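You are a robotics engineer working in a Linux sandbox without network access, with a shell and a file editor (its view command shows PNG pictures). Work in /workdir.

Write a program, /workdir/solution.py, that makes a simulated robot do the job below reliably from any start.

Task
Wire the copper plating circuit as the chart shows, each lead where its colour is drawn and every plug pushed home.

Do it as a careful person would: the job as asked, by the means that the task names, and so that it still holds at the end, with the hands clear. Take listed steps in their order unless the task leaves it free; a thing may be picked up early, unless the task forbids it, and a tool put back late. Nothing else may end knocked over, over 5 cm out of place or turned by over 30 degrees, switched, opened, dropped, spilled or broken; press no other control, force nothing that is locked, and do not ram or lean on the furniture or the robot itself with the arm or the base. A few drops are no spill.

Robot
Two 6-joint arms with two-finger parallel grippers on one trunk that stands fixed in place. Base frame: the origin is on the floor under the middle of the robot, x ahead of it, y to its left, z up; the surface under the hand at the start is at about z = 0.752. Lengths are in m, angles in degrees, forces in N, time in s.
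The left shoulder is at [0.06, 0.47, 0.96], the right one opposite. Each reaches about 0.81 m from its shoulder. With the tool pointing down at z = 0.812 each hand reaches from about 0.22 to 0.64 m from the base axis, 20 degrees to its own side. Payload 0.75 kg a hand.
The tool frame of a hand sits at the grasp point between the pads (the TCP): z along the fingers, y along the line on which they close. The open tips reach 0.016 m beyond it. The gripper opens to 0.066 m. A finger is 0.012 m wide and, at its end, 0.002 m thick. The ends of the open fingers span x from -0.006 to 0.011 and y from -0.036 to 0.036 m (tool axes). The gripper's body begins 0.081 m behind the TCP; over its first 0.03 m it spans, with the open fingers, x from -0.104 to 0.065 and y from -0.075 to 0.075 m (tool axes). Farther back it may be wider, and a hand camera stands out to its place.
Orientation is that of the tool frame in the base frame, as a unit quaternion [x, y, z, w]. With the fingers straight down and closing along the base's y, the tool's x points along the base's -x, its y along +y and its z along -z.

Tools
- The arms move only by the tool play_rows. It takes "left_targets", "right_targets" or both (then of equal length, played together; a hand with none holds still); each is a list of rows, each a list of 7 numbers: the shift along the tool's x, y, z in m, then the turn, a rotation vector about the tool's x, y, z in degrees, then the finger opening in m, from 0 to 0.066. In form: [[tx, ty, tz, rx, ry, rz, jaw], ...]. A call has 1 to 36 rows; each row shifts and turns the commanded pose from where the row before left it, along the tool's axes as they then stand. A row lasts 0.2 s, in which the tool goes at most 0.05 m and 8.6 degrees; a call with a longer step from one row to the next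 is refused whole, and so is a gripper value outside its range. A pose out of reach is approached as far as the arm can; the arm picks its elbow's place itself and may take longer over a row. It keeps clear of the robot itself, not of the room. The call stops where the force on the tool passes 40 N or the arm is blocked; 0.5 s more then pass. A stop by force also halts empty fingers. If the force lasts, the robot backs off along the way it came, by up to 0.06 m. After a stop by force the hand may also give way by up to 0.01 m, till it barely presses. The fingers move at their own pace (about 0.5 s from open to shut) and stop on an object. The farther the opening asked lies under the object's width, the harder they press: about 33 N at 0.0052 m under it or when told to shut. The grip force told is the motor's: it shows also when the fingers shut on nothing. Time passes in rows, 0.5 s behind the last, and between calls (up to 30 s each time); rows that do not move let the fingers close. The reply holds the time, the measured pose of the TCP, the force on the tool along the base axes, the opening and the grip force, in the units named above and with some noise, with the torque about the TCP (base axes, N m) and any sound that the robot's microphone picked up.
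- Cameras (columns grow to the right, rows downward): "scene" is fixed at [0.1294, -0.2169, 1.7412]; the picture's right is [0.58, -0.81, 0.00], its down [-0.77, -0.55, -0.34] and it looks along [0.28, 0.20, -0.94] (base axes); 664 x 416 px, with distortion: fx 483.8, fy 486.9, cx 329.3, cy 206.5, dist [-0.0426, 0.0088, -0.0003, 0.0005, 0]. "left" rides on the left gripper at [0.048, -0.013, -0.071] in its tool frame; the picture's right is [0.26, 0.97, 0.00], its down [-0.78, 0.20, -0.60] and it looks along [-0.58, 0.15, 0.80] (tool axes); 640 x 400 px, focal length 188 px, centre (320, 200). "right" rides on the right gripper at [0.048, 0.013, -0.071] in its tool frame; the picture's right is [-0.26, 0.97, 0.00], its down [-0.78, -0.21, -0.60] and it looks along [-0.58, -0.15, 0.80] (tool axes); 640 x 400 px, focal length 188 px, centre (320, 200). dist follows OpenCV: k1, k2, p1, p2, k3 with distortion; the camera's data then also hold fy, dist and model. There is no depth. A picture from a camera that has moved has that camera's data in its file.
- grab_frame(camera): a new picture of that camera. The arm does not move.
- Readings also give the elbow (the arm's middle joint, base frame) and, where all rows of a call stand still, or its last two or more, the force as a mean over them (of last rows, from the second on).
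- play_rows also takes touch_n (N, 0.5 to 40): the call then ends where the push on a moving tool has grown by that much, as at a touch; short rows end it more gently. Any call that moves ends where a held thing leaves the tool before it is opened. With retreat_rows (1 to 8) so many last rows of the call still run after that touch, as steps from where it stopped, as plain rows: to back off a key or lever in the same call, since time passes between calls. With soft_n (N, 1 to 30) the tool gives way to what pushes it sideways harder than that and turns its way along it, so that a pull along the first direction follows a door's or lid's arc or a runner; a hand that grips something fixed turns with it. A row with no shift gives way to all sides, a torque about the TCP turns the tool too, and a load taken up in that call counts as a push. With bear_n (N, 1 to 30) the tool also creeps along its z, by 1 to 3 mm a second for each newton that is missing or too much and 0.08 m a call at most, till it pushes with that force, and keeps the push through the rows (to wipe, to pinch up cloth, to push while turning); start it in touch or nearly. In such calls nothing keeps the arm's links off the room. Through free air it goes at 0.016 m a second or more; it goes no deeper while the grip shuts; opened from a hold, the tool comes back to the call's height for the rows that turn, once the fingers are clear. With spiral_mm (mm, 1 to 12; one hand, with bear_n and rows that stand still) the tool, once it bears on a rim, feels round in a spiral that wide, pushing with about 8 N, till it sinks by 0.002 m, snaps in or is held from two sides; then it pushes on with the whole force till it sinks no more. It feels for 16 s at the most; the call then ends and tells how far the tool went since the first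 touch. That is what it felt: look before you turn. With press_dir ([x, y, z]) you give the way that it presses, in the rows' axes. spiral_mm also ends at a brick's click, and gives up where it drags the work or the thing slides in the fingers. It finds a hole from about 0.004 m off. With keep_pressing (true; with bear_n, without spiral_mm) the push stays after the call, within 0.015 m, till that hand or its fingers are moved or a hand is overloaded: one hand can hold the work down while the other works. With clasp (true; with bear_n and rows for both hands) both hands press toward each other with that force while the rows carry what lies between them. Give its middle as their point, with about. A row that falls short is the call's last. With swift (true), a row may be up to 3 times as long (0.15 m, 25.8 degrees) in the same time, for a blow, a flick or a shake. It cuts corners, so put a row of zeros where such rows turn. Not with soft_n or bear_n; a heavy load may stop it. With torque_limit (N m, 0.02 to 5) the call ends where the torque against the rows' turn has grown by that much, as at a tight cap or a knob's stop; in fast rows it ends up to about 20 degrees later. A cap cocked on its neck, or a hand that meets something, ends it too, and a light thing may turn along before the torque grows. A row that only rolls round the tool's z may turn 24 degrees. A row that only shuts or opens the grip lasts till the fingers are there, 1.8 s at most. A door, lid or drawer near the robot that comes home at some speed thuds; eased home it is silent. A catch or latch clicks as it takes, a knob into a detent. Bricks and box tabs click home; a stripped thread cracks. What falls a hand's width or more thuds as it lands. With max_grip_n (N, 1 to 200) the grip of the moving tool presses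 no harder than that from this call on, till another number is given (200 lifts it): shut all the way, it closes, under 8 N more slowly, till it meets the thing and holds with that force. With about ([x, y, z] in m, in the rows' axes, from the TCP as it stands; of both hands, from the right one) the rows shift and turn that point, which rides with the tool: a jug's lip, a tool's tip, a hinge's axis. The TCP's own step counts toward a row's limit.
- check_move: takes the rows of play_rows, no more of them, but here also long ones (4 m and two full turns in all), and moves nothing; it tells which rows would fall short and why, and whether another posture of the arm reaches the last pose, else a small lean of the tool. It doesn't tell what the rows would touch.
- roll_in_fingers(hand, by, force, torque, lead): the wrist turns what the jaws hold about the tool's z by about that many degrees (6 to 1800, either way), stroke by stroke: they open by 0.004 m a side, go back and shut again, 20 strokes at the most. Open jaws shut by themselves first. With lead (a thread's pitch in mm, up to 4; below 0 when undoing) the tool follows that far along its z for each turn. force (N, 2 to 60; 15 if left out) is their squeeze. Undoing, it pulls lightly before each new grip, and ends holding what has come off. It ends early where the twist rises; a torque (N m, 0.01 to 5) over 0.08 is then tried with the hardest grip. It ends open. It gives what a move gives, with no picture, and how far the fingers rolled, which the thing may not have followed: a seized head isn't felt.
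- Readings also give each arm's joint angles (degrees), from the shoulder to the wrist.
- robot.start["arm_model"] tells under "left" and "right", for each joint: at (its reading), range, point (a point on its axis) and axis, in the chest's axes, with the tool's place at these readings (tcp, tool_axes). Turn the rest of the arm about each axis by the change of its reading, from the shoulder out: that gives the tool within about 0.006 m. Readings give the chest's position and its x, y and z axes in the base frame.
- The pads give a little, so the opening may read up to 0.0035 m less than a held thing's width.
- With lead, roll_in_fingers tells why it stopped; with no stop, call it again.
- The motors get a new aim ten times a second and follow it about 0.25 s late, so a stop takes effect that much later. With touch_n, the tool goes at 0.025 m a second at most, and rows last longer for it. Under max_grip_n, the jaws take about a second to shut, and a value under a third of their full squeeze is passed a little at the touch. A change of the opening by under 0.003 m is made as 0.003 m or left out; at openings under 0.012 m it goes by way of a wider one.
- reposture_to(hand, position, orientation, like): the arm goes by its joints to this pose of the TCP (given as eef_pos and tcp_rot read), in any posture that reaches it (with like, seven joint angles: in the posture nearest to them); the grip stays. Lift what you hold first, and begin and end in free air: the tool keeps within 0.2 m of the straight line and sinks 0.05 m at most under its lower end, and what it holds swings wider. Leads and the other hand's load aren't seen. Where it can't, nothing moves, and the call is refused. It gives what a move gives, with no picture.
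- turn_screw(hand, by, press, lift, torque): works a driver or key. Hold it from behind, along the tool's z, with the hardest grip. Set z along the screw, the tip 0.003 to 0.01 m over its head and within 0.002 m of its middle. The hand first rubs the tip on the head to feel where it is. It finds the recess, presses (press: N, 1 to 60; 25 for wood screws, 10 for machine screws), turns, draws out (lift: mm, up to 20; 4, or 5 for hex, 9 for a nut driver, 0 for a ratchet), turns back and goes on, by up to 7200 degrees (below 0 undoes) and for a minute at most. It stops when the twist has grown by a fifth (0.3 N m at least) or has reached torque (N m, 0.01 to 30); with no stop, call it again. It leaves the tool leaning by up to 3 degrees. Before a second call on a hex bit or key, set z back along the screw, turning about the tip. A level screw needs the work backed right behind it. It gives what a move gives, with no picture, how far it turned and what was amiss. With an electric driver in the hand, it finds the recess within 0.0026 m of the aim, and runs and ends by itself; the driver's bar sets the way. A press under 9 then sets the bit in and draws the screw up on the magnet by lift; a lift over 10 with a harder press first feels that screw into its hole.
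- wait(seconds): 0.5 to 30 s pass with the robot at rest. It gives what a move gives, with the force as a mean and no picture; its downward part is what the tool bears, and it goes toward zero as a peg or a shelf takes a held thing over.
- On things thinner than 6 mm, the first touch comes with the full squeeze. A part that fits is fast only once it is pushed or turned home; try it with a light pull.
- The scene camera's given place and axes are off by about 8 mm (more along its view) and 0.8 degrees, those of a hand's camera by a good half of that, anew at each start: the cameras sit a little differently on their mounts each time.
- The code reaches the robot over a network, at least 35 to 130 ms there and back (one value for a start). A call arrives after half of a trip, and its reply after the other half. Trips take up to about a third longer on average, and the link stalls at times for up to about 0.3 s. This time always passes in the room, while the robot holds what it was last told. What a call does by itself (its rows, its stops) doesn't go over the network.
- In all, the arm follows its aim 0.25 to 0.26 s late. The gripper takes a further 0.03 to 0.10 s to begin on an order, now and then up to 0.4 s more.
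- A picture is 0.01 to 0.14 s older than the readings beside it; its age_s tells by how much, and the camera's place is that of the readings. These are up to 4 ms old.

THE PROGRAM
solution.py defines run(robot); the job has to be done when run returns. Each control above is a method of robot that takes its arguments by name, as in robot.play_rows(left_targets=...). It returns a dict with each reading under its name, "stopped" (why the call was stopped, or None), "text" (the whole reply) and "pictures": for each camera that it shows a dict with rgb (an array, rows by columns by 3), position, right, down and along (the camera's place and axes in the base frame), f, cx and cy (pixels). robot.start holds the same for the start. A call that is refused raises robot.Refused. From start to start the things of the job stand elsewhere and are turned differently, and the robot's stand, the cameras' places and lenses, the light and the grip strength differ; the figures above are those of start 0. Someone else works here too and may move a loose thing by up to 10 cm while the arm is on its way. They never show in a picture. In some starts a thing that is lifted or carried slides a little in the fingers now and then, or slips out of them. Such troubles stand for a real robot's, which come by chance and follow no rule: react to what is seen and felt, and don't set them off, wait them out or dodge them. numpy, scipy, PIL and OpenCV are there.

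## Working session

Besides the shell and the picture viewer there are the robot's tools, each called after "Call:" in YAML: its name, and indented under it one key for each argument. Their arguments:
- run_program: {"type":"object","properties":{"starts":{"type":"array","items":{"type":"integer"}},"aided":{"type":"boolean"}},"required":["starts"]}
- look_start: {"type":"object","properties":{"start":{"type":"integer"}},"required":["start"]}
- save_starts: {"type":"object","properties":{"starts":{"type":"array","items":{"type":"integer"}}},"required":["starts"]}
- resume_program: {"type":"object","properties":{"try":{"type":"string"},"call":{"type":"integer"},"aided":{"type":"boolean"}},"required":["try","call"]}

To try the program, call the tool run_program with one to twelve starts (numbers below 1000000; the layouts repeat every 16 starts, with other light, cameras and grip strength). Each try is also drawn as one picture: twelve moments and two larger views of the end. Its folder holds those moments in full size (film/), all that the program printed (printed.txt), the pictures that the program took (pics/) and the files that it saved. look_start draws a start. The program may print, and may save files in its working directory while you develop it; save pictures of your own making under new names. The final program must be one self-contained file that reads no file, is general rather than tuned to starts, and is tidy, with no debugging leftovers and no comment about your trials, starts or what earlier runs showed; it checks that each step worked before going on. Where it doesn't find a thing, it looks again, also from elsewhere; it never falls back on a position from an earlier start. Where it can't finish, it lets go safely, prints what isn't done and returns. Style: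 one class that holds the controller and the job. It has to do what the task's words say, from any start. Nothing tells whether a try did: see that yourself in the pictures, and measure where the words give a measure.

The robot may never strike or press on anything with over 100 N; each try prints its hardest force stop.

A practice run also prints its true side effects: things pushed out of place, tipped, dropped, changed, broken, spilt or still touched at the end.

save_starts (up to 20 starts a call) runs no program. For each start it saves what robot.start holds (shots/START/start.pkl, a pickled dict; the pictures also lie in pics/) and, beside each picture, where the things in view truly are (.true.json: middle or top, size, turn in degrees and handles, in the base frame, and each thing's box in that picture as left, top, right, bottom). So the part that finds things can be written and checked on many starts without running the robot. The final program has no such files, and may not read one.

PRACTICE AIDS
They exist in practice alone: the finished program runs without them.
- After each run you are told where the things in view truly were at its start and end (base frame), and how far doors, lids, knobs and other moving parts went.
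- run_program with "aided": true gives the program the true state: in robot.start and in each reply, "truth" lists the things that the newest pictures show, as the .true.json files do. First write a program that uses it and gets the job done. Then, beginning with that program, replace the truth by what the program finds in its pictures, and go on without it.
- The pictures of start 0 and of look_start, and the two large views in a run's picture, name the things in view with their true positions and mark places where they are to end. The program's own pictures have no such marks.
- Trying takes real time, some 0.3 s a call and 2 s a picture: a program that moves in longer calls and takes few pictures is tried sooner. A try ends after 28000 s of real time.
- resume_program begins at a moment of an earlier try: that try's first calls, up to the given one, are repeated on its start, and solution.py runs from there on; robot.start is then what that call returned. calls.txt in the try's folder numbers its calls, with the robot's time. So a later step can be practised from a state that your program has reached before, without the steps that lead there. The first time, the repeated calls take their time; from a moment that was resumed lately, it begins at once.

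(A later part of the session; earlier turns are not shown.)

```bash
cd /workdir; cat dev/dbg.py; cat solution.py; cat dev/mont.py; cat dev/t4.py; cat dev/t8.py; cat dev/t9.py
```

```text
import sys,pickle,time; sys.path.insert(0,'/workdir/dev')
from job import *
np.set_printoptions(precision=1,suppress=True,linewidth=200)
def mm(v): return np.round(np.asarray(v)*1000,1)
class Tap:
    def __init__(s,robot): s.r=robot;s.start=robot.start;s.Refused=robot.Refused;s.n=0;s.pic=None
    def __getattr__(s,name):
        def call(**kw):
            s.n+=1;o=getattr(s.r,name)(**kw)
            if name=='grab_frame': s.pic=o['pictures'][kw['camera']];s.truth=o.get('truth')
            return o
        return call
class Debug(Wiring):
    verbose=True
    def __init__(s,robot):
        super().__init__(Tap(robot));s.views=[]
    def note(s,*w): print('  *',*w)
    def play(s,arm,commands,**kw):
        ok=super().play(arm,commands,**kw);h=arm.hand;r=s.reading
        extra=[l for l in r['text'].split('\n') if not l.startswith(('left_','right_','chest','clock')) and 'joints allow' not in l]
        if s.verbose or extra or not ok: print('#%d'%s.robot.n,h,len(commands),'t',r['clock'],'at',mm(s.tool(arm)[:3,3]),'lag',np.round(s.joints(arm)-inverse(h,arm.command),1),'F',r[h+'_ft_force'],'w',r[h+'_gripper_width'],r[h+'_finger_force'],kw or '',r['stopped'] or '',extra or '')
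        return ok
    def move(s,arm,*tools,**kw):
        ok=super().move(arm,*tools,**kw)
        if s.verbose: print('     miss',mm(s.tool(arm)[:3,3]-tools[-1][:3,3]),np.degrees(untwist(s.tool(arm)@inv(tools[-1]))[3:]),'q',np.round(s.joints(arm)))
        return ok
    def look(s,arm,*a,**k):
        v=super().look(arm,*a,**k);f=v.fit
        print('#%d'%s.robot.n,'look',len(s.views),arm.hand,v.anchored,f and 'q %.2f n %d s %.1f %s %s'%(f.quality,f.count,f.surprise,mm(f.twist[:3]),np.degrees(f.twist[3:])))
        v.index=len(s.views)
        s.views.append(dict(pic=s.robot.pic,truth=s.robot.truth,hand=arm.hand,camera=v.camera,mount=arm.mount,width=s.width(arm),call=s.robot.n,anchored=v.anchored,model=s.tool(arm)))
        return v
    def save(s): pickle.dump(s.views,open('views.pkl','wb'))
def restore(d):
    v=make_view(d['pic']);v.camera=d['camera'];v.tool=d['camera']@inv(d['mount']);mask_fingers(v,d['mount'],d['width']);return v
def show(p): return '%s %s yaw %.1f pitch %.1f q %.2f sh %.2f like %.2f'%(p.colour,mm(p.place),np.degrees(np.arctan2(-p.axis[1],-p.axis[0])),np.degrees(np.arcsin(p.axis[2])),p.quality,p.shown,getattr(p,'likeness',0))
import sys
sys.path.insert(0, '/workdir/dev')
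from dbg import *
def run(robot):
    c = Debug(robot)
    try: go(c, robot)
    finally: c.save()
def go(c, robot):
    L, R = c.arms['left'], c.arms['right']
    for a in (L, R): c.find_board(a, make_view(robot.start['pictures'][a.hand]))
    c.move(R, pose(pointing(0, 0), [-.1, -.36, .28]))
    for p, yaw, pitch in [([0, .05, .2], -10, 40), ([-.05, .12, .2], 0, 5), ([-.06, .24, .17], 0, -20)]:
        c.move(L, pose(pointing(yaw, pitch), p), rest=1); v = c.look(L)
    plugs = [p for p in find_plugs(v, 'red') if p.likeness > .8]
    for p in plugs: print(show(p))
    plug = plugs[0]
    L.jaw = .036
    for h in (.06, .025):
        G = c.grasp_pose(plug, 32)
        c.move(L, shifted(G, [0, 0, h]), rest=1); v = c.look(L)
        plug = fit_plug([v], 'red', plug.place, plug.axis, UP, np.array([4e-3, 3e-3, 2e-3, .1, .02])); print(show(plug))
    G = c.grasp_pose(plug, 32)
    c.move(L, shifted(G, [0, 0, .008]), speed=.06, rest=1); c.settle(L, shifted(G, [0, 0, .008]))
    c.move(L, shifted(G, [0, 0, -.001]), speed=.04, rest=1); v = c.look(L)
    plug = fit_plug([v], 'red', plug.place, plug.axis, UP, np.array([4e-3, 3e-3, 2e-3, .1, .02])); print(show(plug))
    held = inv(c.tool(L)); axis = held[:3, :3] @ plug.axis; axis[1] = 0; axis = unit(axis)
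    c.set_jaw(L, 0.0, 4)
    place = apply(inv(c.tool(L)), plug.place) * [1, 0, 1]
    c.move(L, shifted(G, [0, 0, .07]), rest=1)
    def refit():
        v0 = c.look(L); v = make_view(c.robot.pic); v.camera = L.mount; mask_fingers(v, L.mount, c.width(L), 0)
        p = max((fit_plug([v], 'red', place - axis * d, axis, np.cross(axis, [0, 1, 0]), np.array([3e-3, 1e-3, 2e-3, .03, .08])) for d in (0, .003, .006)), key=lambda p: p.quality)
        print('held', mm(p.place), np.degrees([np.arctan2(p.axis[0], p.axis[2]), p.axis[1]]), '%.2f' % p.quality, 'tip-socket', mm(apply(v0.tool, p.place + PIN * p.axis) - S), 'axis', 57.3 * v0.tool[:3, :3] @ p.axis)
        return p
    S = SOCKETS['supply +']
    p = refit(); place, axis = p.place, p.axis
    pitch = np.degrees(np.arctan2(axis[0], axis[2]))
    Rm = pointing(-5, pitch)
    I = pose(Rm, S - Rm @ (place + PIN * axis))
    c.move(L, shifted(G, [0, 0, .18]), shifted(I, [0, 0, .07]), shifted(I, [0, 0, .03]), rest=1); refit()
    c.move(L, shifted(I, [0, 0, .012]), speed=.05, rest=1); refit()
    c.verbose = False
    def tip(): return mm(apply(c.tool(L), place + PIN * axis) - S)
    for dx, dy in [(5, 0), (3.5, 0), (2, 0), (1, 0), (-5, 0), (-3.5, 0), (-2, 0), (-1, 0), (0, 3.5), (0, 2), (0, -3.5), (0, -2), (0, 0)]:
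        A = shifted(I, np.array([dx, dy, 0]) * MM)
        if tip()[2] < 0: c.move(L, shifted(c.tool(L), [0, 0, .012]), speed=.05)
        c.move(L, shifted(A, [0, 0, .009]), speed=.05)
        c.move(L, shifted(A, [0, 0, .003]), speed=.03); t0 = tip()
        c.move(L, shifted(A, [0, 0, -.006]), speed=.02, rest=1)
        print('peck', dx, dy, t0, tip(), c.reading['left_ft_force'])
    refit(); c.verbose = True
    for d in (10, 15, 20, 25, 30, 35, 40, 48):
        c.move(L, shifted(I, [0, 0, -d * MM]), speed=.02, rest=1); print(d, tip()); refit()
    c.move(L, c.tool(L), rest=1); refit()
    c.set_jaw(L, .036, 4); c.look(L)
    T = c.tool(L)
    c.move(L, shifted(T, -T[:3, 2] * .04 + [0, 0, .01]), rest=1); c.look(L)
    c.move(L, pose(pointing(0, 10), [-.03, .12, .22]), rest=1); c.look(L)
    c.move(L, pose(pointing(0, 0), [-.1, .36, .28]))
    robot.grab_frame(camera='scene')
import sys,pickle; sys.path.insert(0,'/workdir/dev')
from dbg import *
V=pickle.load(open(sys.argv[1]+'/views.pkl','rb'));idx=eval(sys.argv[2]);crop=eval(sys.argv[3]) if len(sys.argv)>3 else (0,0,640,400,1,3)
x0,y0,x1,y1,k,n=crop
ims=[]
for i in idx:
    im=cv2.resize(V[i]['pic']['rgb'][y0:y1,x0:x1],None,fx=k,fy=k,interpolation=cv2.INTER_CUBIC);cv2.putText(im,str(i),(5,22),0,.7,(255,0,255),2);ims.append(im)
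while len(ims)%n: ims.append(ims[0]*0)
cv2.imwrite('/workdir/view/a.png',np.vstack([np.hstack(ims[i:i+n]) for i in range(0,len(ims),n)])[:,:,::-1])
import sys,pickle,time,json; sys.path.insert(0,'dev')
from job import *
def overlay(view,plugs,k=2):
    im=view.rgb.astype(np.uint8).copy(); im[view.free==0]=im[view.free==0]//2+np.uint8([60,0,60])
    im=cv2.resize(im,None,fx=k,fy=k,interpolation=cv2.INTER_CUBIC)
    for p in plugs:
        uv=project(view,view.camera,np.r_[plug_outline(view.camera[:3,3],p.place,p.axis)[0],[p.place+PIN*p.axis]])
        for u in uv: cv2.circle(im,tuple(np.round((u+.5)*k-.5).astype(int)),1,(0,255,0),-1)
        cv2.putText(im,'%s %.2f %.2f'%(p.colour[:3],getattr(p,'likeness',0),p.quality),tuple(np.round(uv[-1]*k).astype(int)),0,.45,(255,0,255),1)
    return im
if __name__=='__main__':
  ims=[]
  for s in range(16):
    d=pickle.load(open(f'shots/{s}/start.pkl','rb'))
    for h in SIDE:
        t=time.time();view=make_view(d['pictures'][h]);M,S,q=fit_mount(view,h,.066);mask_fingers(view,M,.066)
        tool=pose(Rotation.from_quat(d[h+'_tcp_rot']).as_matrix(),d[h+'_eef_pos'])
        fits=[]
        for y in (-.18,-.09,0,.09):
            cam=inv(pose(np.eye(3),[.44,y,.74]))@tool@M
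            R=cam[:3,:3].T;C=np.diag([.01]*3+[.045]*3)**2;C[:3,:3]+=R@np.diag([.03,.035,0])**2@R.T
            f=fit_board(view,cam,np.linalg.cholesky(C))
            if f: f.camera=cam@twist(f.twist);fits.append(f)
        f=max(fits,key=lambda f:f.score);view.camera=f.camera;t1=time.time()
        plugs=[p for c in COLOURS for p in find_plugs(view,c)]
        print(s,h,'%.2f q %.2f n %d'%(q,f.quality,f.count),[round(g.quality,2) for g in fits],np.round((tool@M@inv(f.camera))[:3,3],3),'%.1f %.1f s'%(t1-t,time.time()-t1),[(p.colour,round(p.likeness,2),round(p.quality,2)) for p in plugs])
        ims.append(overlay(view,plugs)[:560])
  for k in range(4): cv2.imwrite(f'view/a{k}.png',np.vstack([np.hstack(ims[k*8+i*2:k*8+i*2+2]) for i in range(4)])[:,:,::-1])
import sys,pickle; sys.path.insert(0,'/workdir/dev')
from dbg import *
from t4 import overlay
V=pickle.load(open('runs/005_start5/views.pkl','rb'))
ims=[]
for i in (2,3,4,5):
    v=restore(V[i]);a=-np.array([np.cos(np.radians(12)),np.sin(np.radians(12)),0])
    p=fit_plug([v],'red',np.array([-88.3,197.5,6.5])*MM,a,UP,np.array([4e-3,3e-3,6e-3,.1,.1]));print(show(p),mm(p.girth),mm(p.doubt))
for i in range(6,12):
    d=V[i];v=make_view(d['pic']);v.camera=d['mount'];mask_fingers(v,d['mount'],d['width'],0)
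    a=unit(np.array([.853,0,.522]))
    p=fit_plug([v],'red',np.array([19,0,19])*MM,a,np.cross(a,[0,1,0]),np.array([3e-3,1e-3,3e-3,.03,.1]));print(i,mm(p.place),np.round(np.degrees([np.arctan2(p.axis[0],p.axis[2]),p.axis[1]]),1),'%.2f'%p.quality,mm(p.girth),mm(p.doubt))
    ims.append(overlay(v,[p],5)[475:1225,1475:1825])
cv2.imwrite('view/a.png',np.hstack(ims)[:,:,::-1])
import sys,pickle; sys.path.insert(0,'/workdir/dev')
from dbg import *
np.set_printoptions(precision=2)
def axes(h,q):
    R0=turn('z',q[0]);R1=R0@turn('y',q[1]);R2=R1@turn('y',q[2]);R3=R2@turn('z',q[3]);R4=R3@turn('y',q[4])
    s=shoulder(h);e=s+R1@UPPER_ARM;w=e+FOREARM*R2[:,2]
    return np.array([s,s,e,w,w,w]),np.array([UP,R0[:,1],R0[:,1],R2[:,2],R3[:,1],R4[:,2]])
X=[];Y=[]
for h,cmd,r in pickle.load(open('runs/004_start5/hist.pkl','rb')):
    s=-SIDE[h];q=np.array(r[h+'_joint angles'])[[0,1,3,4,5,6]]*[s,1,1,s,1,s];P,A=axes(h,q)
    tau=(np.cross(A,np.array(r[h+'_eef_pos'])-P)@r[h+'_ft_force'])+A@r[h+'_wrist_torque']
    if np.abs(q-inverse(h,cmd)).max()<3: X.append(q-inverse(h,cmd));Y.append(tau)
X=np.array(X);Y=np.array(Y)
for j in range(6):
    k,b=np.polyfit(X[:,j],Y[:,j],1);print(j,'Nm/rad %.1f'%(k*57.3),'bias deg %.2f'%(-b/k),'corr %.2f'%np.corrcoef(X[:,j],Y[:,j])[0,1],'tau range',np.percentile(Y[:,j],[10,90]))
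V=pickle.load(open('runs/006_start5/views.pkl','rb'));ims=[]
for i in (8,9,10,11):
    v=restore(V[i]);k=12;im=cv2.resize(V[i]['pic']['rgb'],None,fx=k,fy=k,interpolation=cv2.INTER_CUBIC)
    a=np.arange(24)*np.pi/12
    for r in (9.6,2.2):
        for u in project(v,v.camera,SOCKETS['supply +']+r*MM*np.c_[np.cos(a),np.sin(a),0*a]): cv2.circle(im,tuple(np.round((u+.5)*k-.5).astype(int)),1,(0,255,0),-1)
    ax=np.array([np.sin(1.033),0,np.cos(1.033)]);u=project(v,V[i]['mount'],np.array([17.3,-.4,17.7])*MM+PIN*ax);cv2.circle(im,tuple(np.round((u+.5)*k-.5).astype(int)),2,(255,255,0),-1)
    ims.append(im[85*k:140*k,305*k:375*k])
cv2.imwrite('view/a.png',np.vstack([np.hstack(ims[:2]),np.hstack(ims[2:])])[:,:,::-1])
```

View /workdir/start0/pics/000_scene.png

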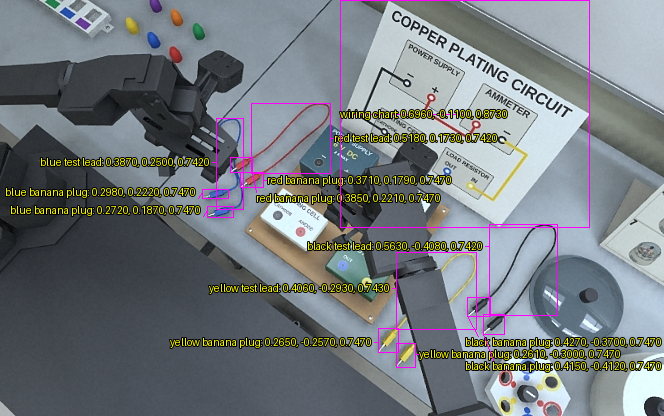

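```bash
cd /workdir; ls runs/006_start5 runs/006_start5/film; cat runs/006_start5/printed.txt | cut -c1-260; cat runs/006_start5/calls.txt | cut -c1-160 | head -30; cat shots/5/pics/*scene.true.json | head -c 2500
```

```text
runs/006_start5:
calls.txt
film
film.png
pics
printed.txt
solution.py
views.pkl

runs/006_start5/film:
00_0s.png
01_11s.png
02_16s.png
03_29s.png
04_40s.png
05_53s.png
06_59s.png
07_71s.png
08_82s.png
09_96s.png
10_101s.png
11_104s.png
#1 right 7 t 5.5 at [-100.5 -359.   282.1] lag [ 0.2  0.8 -0.4  0.7  0.2  0.2] F [3.4, 2.0, 1.7] w 0.066 0.0   
     miss [-0.5  1.   2.1] [ 0.6 -0.4  0.1] q [ 27. -16. 114.  -4.  78.  27.]
#2 left 9 t 7.9 at [  0.5  50.4 199.5] lag [-0.2 -0.6 -0.5 -0.3  0.6  0.2] F [-0.7, 0.5, 2.1] w 0.066 0.0   
     miss [ 0.5  0.4 -0.5] [0.  0.  0.3] q [-59.  25.  86.  40.  49. -72.]
#3 look 0 left True q 0.64 n 354 s 0.5 [-2.7 -0.9 -1.6] [ 0.1 -0.4 -0.4]
#4 left 8 t 10.4 at [-51.2 121.2 198.3] lag [-0.1  1.3 -0.1  0.1 -0.3 -0.3] F [4.1, -6.1, -0.4] w 0.066 0.1   
     miss [-1.2  1.2 -1.7] [0.1 0.4 0. ] q [-49.  22.  83.   2.  74. -50.]
#5 look 1 left True q 0.59 n 466 s 0.4 [0.2 0.  0.3] [0.2 0.  0.1]
#6 left 5 t 12.4 at [-61.  239.4 168.4] lag [-0.1  1.2 -0.2 -0.2 -0.5 -0.1] F [4.7, -3.2, -1.6] w 0.066 0.1   
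     miss [-1.  -0.6 -1.6] [-0.4  0.5  0.1] q [-31.  20.  94. -12.  85. -28.]
#7 look 2 left True q 0.51 n 288 s 0.4 [ 1.2 -1.4  0.5] [ 0.1 -0.1  0.1]
red [-95.4 240.8   6.6] yaw 7.7 pitch -0.0 q 0.76 sh 1.00 like 1.30
red [-88.9 197.4   6.6] yaw 12.4 pitch -0.0 q 0.74 sh 1.00 like 1.30
#8 left 4 t 14.1 at [-72.3 241.9  74.5] lag [-0.3 -1.  -0.2 -0.2  0.   0.2] F [0.1, -0.2, 2.3] w 0.0361 0.0   
     miss [-0.5 -2.1  0.9] [-0.8 -0.2 -0.1] q [-28.  33.  96. -20.  79. -27.]
#9 look 3 left True q 0.39 n 102 s 0.3 [-0.1 -0.8  0.8] [ 0.1 -0.1  0.1]
red [-95.7 240.2   6.9] yaw 6.9 pitch -0.1 q 0.76 sh 1.00 like 0.00
#10 left 3 t 15.5 at [-70.7 242.8  38.5] lag [ 0.1 -0.8  0.3 -0.5  0.4  0.1] F [-3.0, 2.4, 1.8] w 0.0361 0.0   
     miss [ 1.4 -0.3 -0.5] [-0.4 -0.  -0.2] q [-28.  38.  95. -20.  76. -25.]
#11 look 4 left False None
red [-95.5 241.    7.3] yaw 6.8 pitch -0.1 q 0.74 sh 1.00 like 0.00
#12 left 3 t 16.9 at [-71.1 243.   22.8] lag [ 0.  -0.8 -0.1 -0.4  0.3  0.2] F [-1.5, 1.1, 3.1] w 0.0361 0.1   
     miss [ 0.9 -0.8  0.5] [-0.3 -0.3 -0.5] q [-28.  40.  95. -20.  74. -24.]
#13 left 2 t 17.9 at [-71.7 242.6  22.2] lag [-0.1 -0.8 -0.4 -0.4  0.1  0.3] F [0.6, -0.1, 1.7] w 0.0361 0.0   
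     miss [ 0.2 -1.2 -0.1] [-0.1 -0.   0.1] q [-28.  40.  95. -20.  74. -25.]
#14 left 2 t 18.9 at [-72.1 243.7  21.5] lag [-0.2 -0.1 -0.4 -0.4 -0.1  0.1] F [2.3, -1.3, 0.1] w 0.0361 0.0   
     miss [-0.2 -0.1 -0.8] [ 0.1 -0.   0.1] q [-28.  40.  95. -20.  74. -25.]
#15 left 3 t 20.1 at [-71.8 242.6  13.9] lag [-0.2 -0.8  0.2 -0.3  0.2  0. ] F [-4.2, 2.8, 1.3] w 0.0361 0.1   
     miss [ 0.2 -1.2  0.5] [-0.4 -0.2 -0.2] q [-28.  41.  95. -20.  72. -24.]
#16 look 5 left False None
red [-95.4 240.9   7.4] yaw 6.9 pitch -0.0 q 0.69 sh 1.00 like 0.00
#17 left 4 t 21.9 at [-70.4 242.   12.8] lag [-0.2 -0.5 -0.2 -0.4  0.3  0.1] F [-3.1, 1.2, 2.5] w 0.0122 30.9   
#18 left 4 t 23.3 at [-71.2 244.   84.5] lag [ 0.1  1.4  0.3 -0.4 -0.1  0.5] F [0.2, -0.3, -4.1] w 0.0122 31.3   
     miss [0.8 0.2 0.2] [-0.   0.1 -0. ] q [-28.  32.  95. -19.  81. -27.]
#19 look 6 left True q 0.38 n 141 s 0.2 [ 0.1 -0.1  0.4] [ 0.  -0.1  0.1]
held [17.5 -0.4 17.9] [58.5 -0.2] 0.60 tip-socket [-159.8  186.9   -1.6] axis [-56.9  -6.9   0.6]
#20 left 24 t 29.0 at [ 41.8  52.5 150.9] lag [-0.2 -0.5 -0.6 -0.5  0.5  0.5] F [1.4, -0.2, 1.4] w 0.0122 30.8   
     miss [ 0.5 -0.2 -0.4] [ 0.  -0.   0.1] q [ -59.   35.   91.   77.   47. -110.]
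#21 look 7 left True q 0.48 n 226 s 0.3 [-0.4  0.3  0.3] [-0.1 -0.2 -0.1]
held [17.4 -0.6 17.7] [59.1 -0.3] 0.69 tip-socket [ 0.6 -1.1 30.6] axis [ -0.3  -0.3 -57.3]
#22 left 3 t 30.5 at [ 40.8  52.9 132.6] lag [-0.2 -0.7 -0.4 -0.   0.5 -0. ] F [-0.6, -1.4, 2.8] w 0.0122 31.3   
     miss [-0.5  0.2 -0.8] [-0.  -0.1 -0.1] q [ -59.   37.   91.   80.   46. -113.]
#23 look 8 left True q 0.46 n 244 s 0.4 [ 0.1 -0.4  0.4] [-0.2 -0.1  0. ]
held [17.4 -0.6 17.7] [59.1 -0.2] 0.67 tip-socket [-0.2 -0.1 11.4] axis [ -0.3  -0.2 -57.3]
peck 5 0 [ 6.  -0.8  3.4] [ 7.2 -1.7  1.2] [-1.0, 0.6, 6.2]
peck 3.5 0 [1.9 0.5 3.7] [ 4.8 -1.4  1. ] [-4.3, 3.3, 7.9]
peck 2 0 [ 2.5 -0.3  5.2] [ 3.1 -1.6  1.3] [-2.2, 1.4, 7.5]
peck 1 0 [ 0.9 -0.3  4.3] [ 2.2 -2.   1.1] [-4.1, 5.9, 6.0]
peck -5 0 [-5.2 -1.3  5.6] [-3.6 -1.8  0.5] [-3.0, 4.7, 6.9]
peck -3.5 0 [-2.3 -0.7  6.2] [-1.8 -0.7  0.8] [-2.6, 2.0, 8.2]
peck -2 0 [-1.  -1.7  6.9] [-0.2 -1.1  1.2] [-2.8, 1.3, 7.1]
peck -1 0 [-1.5 -0.1  4.1] [ 1.7 -1.7  0.9] [-4.2, 5.3, 6.7]
peck 0 3.5 [0.2 4.  4.8] [2.1 3.3 1.1] [-4.7, 6.4, 8.8]
peck 0 2 [-0.4  1.2  4.2] [1.4 0.3 0.9] [-2.7, 3.1, 8.2]
peck 0 -3.5 [ 0.1 -5.   6.4] [ 1.3 -5.7  0.9] [-2.3, 0.0, 7.8]
peck 0 -2 [ 0.6 -1.2  4.9] [ 2.5 -3.6  1. ] [-3.4, 5.8, 6.0]
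peck 0 0 [-0.6 -0.2  4. ] [ 1.6 -1.3  1.2] [-1.6, -0.3, 7.6]
#63 look 9 left True q 0.43 n 261 s 0.1 [ 0.2 -0.3  0.3] [-0.   0.  -0.1]
held [17.2 -0.3 17.6] [59.8  0.2] 0.47 tip-socket [ 1.5 -1.   1.4] axis [ -0.3  -0.1 -57.3]
#64 left 4 t 73.0 at [ 42.8  51.5 122.1] lag [-0.2 -2.2 -0.1  1.1  0.6  0.1] F [-3.5, 4.9, 14.4] w 0.0122 31.2   
     miss [ 1.5 -1.1 10.8] [-0.6 -1.  -0.2] q [ -59.   38.   91.   83.   46. -117.]
10 [ 2.2 -1.6  0.9]
#65 look 10 left True q 0.43 n 253 s 0.1 [ 0.1 -0.1  0.1] [-0.   0.1 -0. ]
held [17.  -0.3 17.7] [59.9  0.3] 0.45 tip-socket [ 2.  -1.2  1.4] axis [ -0.2  -0.2 -57.3]
#66 left 5 t 74.9 at [ 45.8  50.5 121.5] lag [ 0.  -2.3 -0.3  0.7  0.9  0.7] F [-3.4, 5.5, 15.6] w 0.0122 31.3   
     miss [ 4.5 -2.2 15.2] [-1.1 -1.1  0.2] q [ -59.   39.   91.   82.   46. -117.]
15 [ 5.3 -2.9  0.3]
#67 look 11 left True q 0.42 n 251 s 0.1 [-0.1 -0.1  0.2] [-0.1 -0.  -0.1]
held [16.5 -0.3 17.3] [59.2  0.2] 0.38 tip-socket [ 5.4 -2.8  1.6] axis [  0.6  -0.8 -57.3]
#68 left 7 t 77.1 at [ 47.2  49.7 120.9] lag [ 0.4 -2.7 -0.8  0.9  0.8  0.8] F [-0.7, 3.6, 17.8] w 0.0122 31.3   
     miss [ 5.9 -2.9 19.6] [-1.  -1.8 -0.4] q [ -59.   39.   91.   84.   46. -118.]
20 [ 7.2 -3.7 -0.2]
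#69 look 12 left True q 0.42 n 245 s 0.1 [-0.4  0.  -0. ] [-0.1  0.  -0.1]
held [16.5 -0.3 17.5] [59.3  0.4] 0.39 tip-socket [ 7.1 -3.8  1.1] axis [  1.1  -0.6 -57.3]
#70 left 8 t 79.6 at [ 47.   49.5 120.8] lag [ 0.6 -3.3 -0.9  1.7  0.9  0.4] F [0.1, 3.4, 20.7] w 0.0122 31.1   
     miss [ 5.7 -3.1 24.5] [-1.7 -2.  -0.1] q [ -59.   39.   91.   85.   46. -119.]
25 [ 7.2 -4.4 -0.2]
#71 look 13 left True q 0.42 n 241 s 0.1 [-0.3  0.1 -0.1] [ 0.  -0.   0.1]
held [16.5 -0.3 17.4] [59.3  0.3] 0.39 tip-socket [ 6.9 -4.4  1.1] axis [  1.2  -1.2 -57.3]
#72 left 9 t 82.3 at [ 47.5  49.3 120.6] lag [ 0.6 -3.9 -0.7  1.9  0.9  0.2] F [0.7, 4.0, 22.1] w 0.0122 31.4   
     miss [ 6.2 -3.4 29.3] [-1.9 -2.3 -0.3] q [ -59.   39.   91.   85.   46. -120.]
30 [ 7.8 -4.8 -0.4]
#73 look 14 left True q 0.42 n 243 s 0.1 [-0.2  0.1 -0. ] [-0.   0.   0.1]
held [16.5 -0.3 17.4] [59.4  0.7] 0.38 tip-socket [ 7.6 -4.5  0.9] axis [  1.4  -1.1 -57.3]
#74 left 10 t 85.3 at [ 50.4  48.7 118.9] lag [ 0.8 -3.9 -0.6  1.9  0.9  0.4] F [0.5, 6.5, 22.4] w 0.0122 31.3   
     miss [ 9.1 -3.9 32.6] [-2.1 -2.6 -0.2] q [ -59.   40.   91.   86.   46. -121.]
35 [11.  -5.4 -2. ]
#75 look 15 left True q 0.41 n 237 s 0.0 [0.1 0.  0.1] [-0. -0.  0.]
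held [15.9 -0.2 16.8] [58.5  0.2] 0.28 tip-socket [10.9 -5.  -0. ] axis [  2.7  -1.9 -57.2]
#76 left 11 t 88.3 at [ 51.6  49.  116.6] lag [ 0.9 -4.2 -1.1  1.8  1.1  0.4] F [3.5, 5.9, 23.4] w 0.0122 31.1   
     miss [10.3 -3.6 35.2] [-2.4 -2.7  0.1] q [ -59.   40.   90.   86.   46. -121.]
40 [12.2 -5.4 -4.3]
#77 look 16 left True q 0.39 n 233 s 0.0 [-0.1 -0.2  0.2] [-0. -0. -0.]
held [14.8 -0.2 16.3] [58.7 -0. ] 0.26 tip-socket [12.3 -5.2 -1.2] axis [  2.6  -2.4 -57.2]
#78 left 13 t 91.8 at [ 53.2  48.8 110.4] lag [ 1.  -4.2 -1.2  2.2  1.2 -0. ] F [7.0, 2.3, 23.0] w 0.0122 30.6   
     miss [11.8 -3.8 37.1] [-2.6 -3.1  0.3] q [ -59.   41.   90.   88.   46. -123.]
48 [ 14.1  -5.7 -10.5]
#79 look 17 left True q 0.36 n 237 s 0.0 [-0.1 -0.2  0.2] [-0.  0.  0.]
held [11.6 -0.  14.1] [58.8  0. ] 0.17 tip-socket [13.7 -5.  -3.6] axis [  2.9  -2.6 -57.2]
#80 left 2 t 93.1 at [ 53.2  48.4 110.1] lag [ 0.3 -1.1 -0.9  0.3  0.6  0.7] F [2.0, 0.8, 8.3] w 0.0122 31.3   
     miss [ 0.  -0.4 -0.3] [ 0.4  0.1 -0.2] q [ -59.   41.   90.   87.   46. -122.]
#81 look 18 left True q 0.39 n 240 s 0.1 [ 0.1 -0.1  0.3] [-0.1  0.  -0.1]
held [11.3 -0.1 14. ] [59.   0.1] 0.19 tip-socket [13.8 -5.  -3.5] axis [  2.5  -2.1 -57.2]
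#82 left 4 t 95.9 at [ 53.1  48.3 110.1] lag [ 0.3 -1.1 -0.8  0.3  0.6  0.5] F [0.1, -0.1, -0.1] w 0.0361 0.1   
#83 look 19 left True q 0.36 n 239 s 0.1 [0.1 0.  0.4] [-0.  0.  0.]
#84 left 3 t 97.3 at [ 16.4  53.9 133.9] lag [ 0.2  1.7 -0.6 -0.2 -0.2  0.5] F [3.8, -5.6, -3.0] w 0.0361 0.0   
     miss [-1.7  1.8 -5.1] [ 1.2  0.4 -0. ] q [ -62.   35.   96.   84.   49. -121.]
#85 look 20 left True q 0.43 n 290 s 0.2 [ 0.6 -0.2  0. ] [0. 0. 0.]
#86 left 16 t 101.4 at [-31.2 120.5 220.5] lag [-0.3  1.5 -0.3  0.3 -0.2 -0.3] F [4.8, -5.7, -0.8] w 0.0361 0.1   
     miss [-1.2  0.5  0.5] [ 0.1  0.1 -0.1] q [-49.  21.  80.   7.  74. -51.]
#87 look 21 left True q 0.57 n 482 s 0.1 [-0.1  0.3 -0.2] [ 0. -0. -0.]
#88 left 9 t 104.2 at [-101.5  360.3  283. ] lag [ 0.3  0.7 -0.2 -0.5 -0.4  0.3] F [4.9, -1.5, 0.7] w 0.0361 0.1   
     miss [-1.5  0.3  3. ] [-1.1 -0.3 -0.1] q [-22. -15. 112.  -2.  83. -22.]
1 5.5 s play_rows
2 7.9 s play_rows
3 8.0 s grab_frame
4 10.4 s play_rows
5 10.5 s grab_frame
6 12.4 s play_rows
7 12.5 s grab_frame
8 14.1 s play_rows
9 14.2 s grab_frame
10 15.5 s play_rows
11 15.6 s grab_frame
12 16.9 s play_rows
13 17.9 s play_rows
14 18.9 s play_rows
15 20.1 s play_rows
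16 20.2 s grab_frame
17 21.9 s play_rows
18 23.3 s play_rows
19 23.4 s grab_frame
20 29.0 s play_rows
21 29.1 s grab_frame
22 30.5 s play_rows
23 30.6 s grab_frame
24 31.6 s play_rows
25 32.6 s play_rows
26 34.0 s play_rows
27 34.8 s play_rows
28 35.6 s play_rows
29 37.0 s play_rows
30 37.8 s play_rows
{"time_s": 0.0, "things": [{"name": "red test lead", "centre": [0.48, 0.239, 0.743], "corners": [[0.361, 0.246, 0.747], [0.367, 0.205, 0.747], [0.582, 0.234, 0.742], [0.582, 0.26, 0.742]], "top_z": 0.747, "box": [191, 171, 227, 271]}, {"name": "red banana plug", "centre": [0.335, 0.242, 0.747], "size": [0.013, 0.013, 0.057], "yaw": -83.0, "tilt": 90, "foot_top_z": [0.74, 0.753], "box": [203, 277, 213, 305]}, {"name": "red banana plug", "centre": [0.341, 0.2, 0.747], "size": [0.013, 0.013, 0.057], "yaw": -78.0, "tilt": 90, "foot_top_z": [0.74, 0.753], "box": [224, 271, 235, 299]}, {"name": "yellow test lead", "centre": [0.427, -0.249, 0.743], "corners": [[0.307, -0.244, 0.747], [0.525, -0.285, 0.742], [0.527, -0.259, 0.742], [0.318, -0.201, 0.747]], "top_z": 0.747, "box": [434, 225, 461, 275]}, {"name": "yellow banana plug", "centre": [0.292, -0.195, 0.747], "size": [0.013, 0.013, 0.057], "yaw": -103.0, "tilt": 90, "foot_top_z": [0.74, 0.753], "box": [430, 273, 438, 302]}, {"name": "yellow banana plug", "centre": [0.282, -0.237, 0.747], "size": [0.013, 0.013, 0.057], "yaw": -103.0, "tilt": 90, "foot_top_z": [0.74, 0.753], "box": [452, 275, 461, 305]}, {"name": "blue test lead", "centre": [0.46, 0.329, 0.743], "corners": [[0.336, 0.344, 0.747], [0.352, 0.304, 0.747], [0.559, 0.32, 0.742], [0.562, 0.351, 0.742]], "top_z": 0.747, "box": [148, 184, 177, 294]}, {"name": "blue banana plug", "centre": [0.31, 0.347, 0.747], "size": [0.013, 0.013, 0.057], "yaw": -97.0, "tilt": 90, "foot_top_z":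 [0.74, 0.753], "box": [150, 294, 159, 324]}, {"name": "blue banana plug", "centre": [0.326, 0.3, 0.747], "size": [0.013, 0.013, 0.057], "yaw": -80.0, "tilt": 90, "foot_top_z": [0.74, 0.753], "box": [174, 296, 184, 312]}, {"name": "black test lead", "centre": [0.485, -0.354, 0.742], "corners": [[0.361, -0.353, 0.747], [0.588, -0.376, 0.742], [0.582, -0.344, 0.742], [0.382, -0.315, 0.747]], "top_z": 0.747, "box": [476, 139, 497, 235]}, {"name": "black banana plug", "centre": [0.359, -0.302, 0.747], "size": [0.013, 0.013, 0.057], "yaw": -118.0, "tilt": 90, "foot_top_z": [0.74, 0.753], "box": [475, 235, 487, 261]}, {"name": "black banana plug", "centre": [0.338, -0.341, 0.747], "size": [0.013, 0.013, 0.057], "yaw": -118.0, "tilt": 90, "foot_top_z": [0.74, 0.753], "box": [497, 244, 508, 269]}, {"name": "centrifuge rotor", "centre": [0.335, -0.475, 0.761], "size": [0.142, 0.164, 0.042], "yaw": -90.0, "tilt": 0, "foot_top_z": [0.74, 0.782], "box": [535, 220, 603, 289]}]}
```

```bash
cd /workdir; python3 dev/mont.py runs/006_start5 "[5,6,8,9]" "(0,0,640,400,1.4,2)"; python3 - <<'E'
import cv2
a=cv2.imread('/workdir/view/a.png');cv2.imwrite('/workdir/view/b.png',a)
E
python3 dev/t9.py
```

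```text
0 Nm/rad 10.7 bias deg 0.06 corr 0.07 tau range [-0.71  0.53]
1 Nm/rad 14.0 bias deg -0.67 corr 0.39 tau range [-0.46  0.92]
2 Nm/rad 156.8 bias deg 0.06 corr 0.82 tau range [-1.55  1.75]
3 Nm/rad 2.2 bias deg -0.77 corr 0.07 tau range [-0.16  0.29]
4 Nm/rad 88.8 bias deg 0.12 corr 0.49 tau range [-1.18  1.23]
5 Nm/rad 1.5 bias deg -0.17 corr 0.30 tau range [-0.03  0.04]
```

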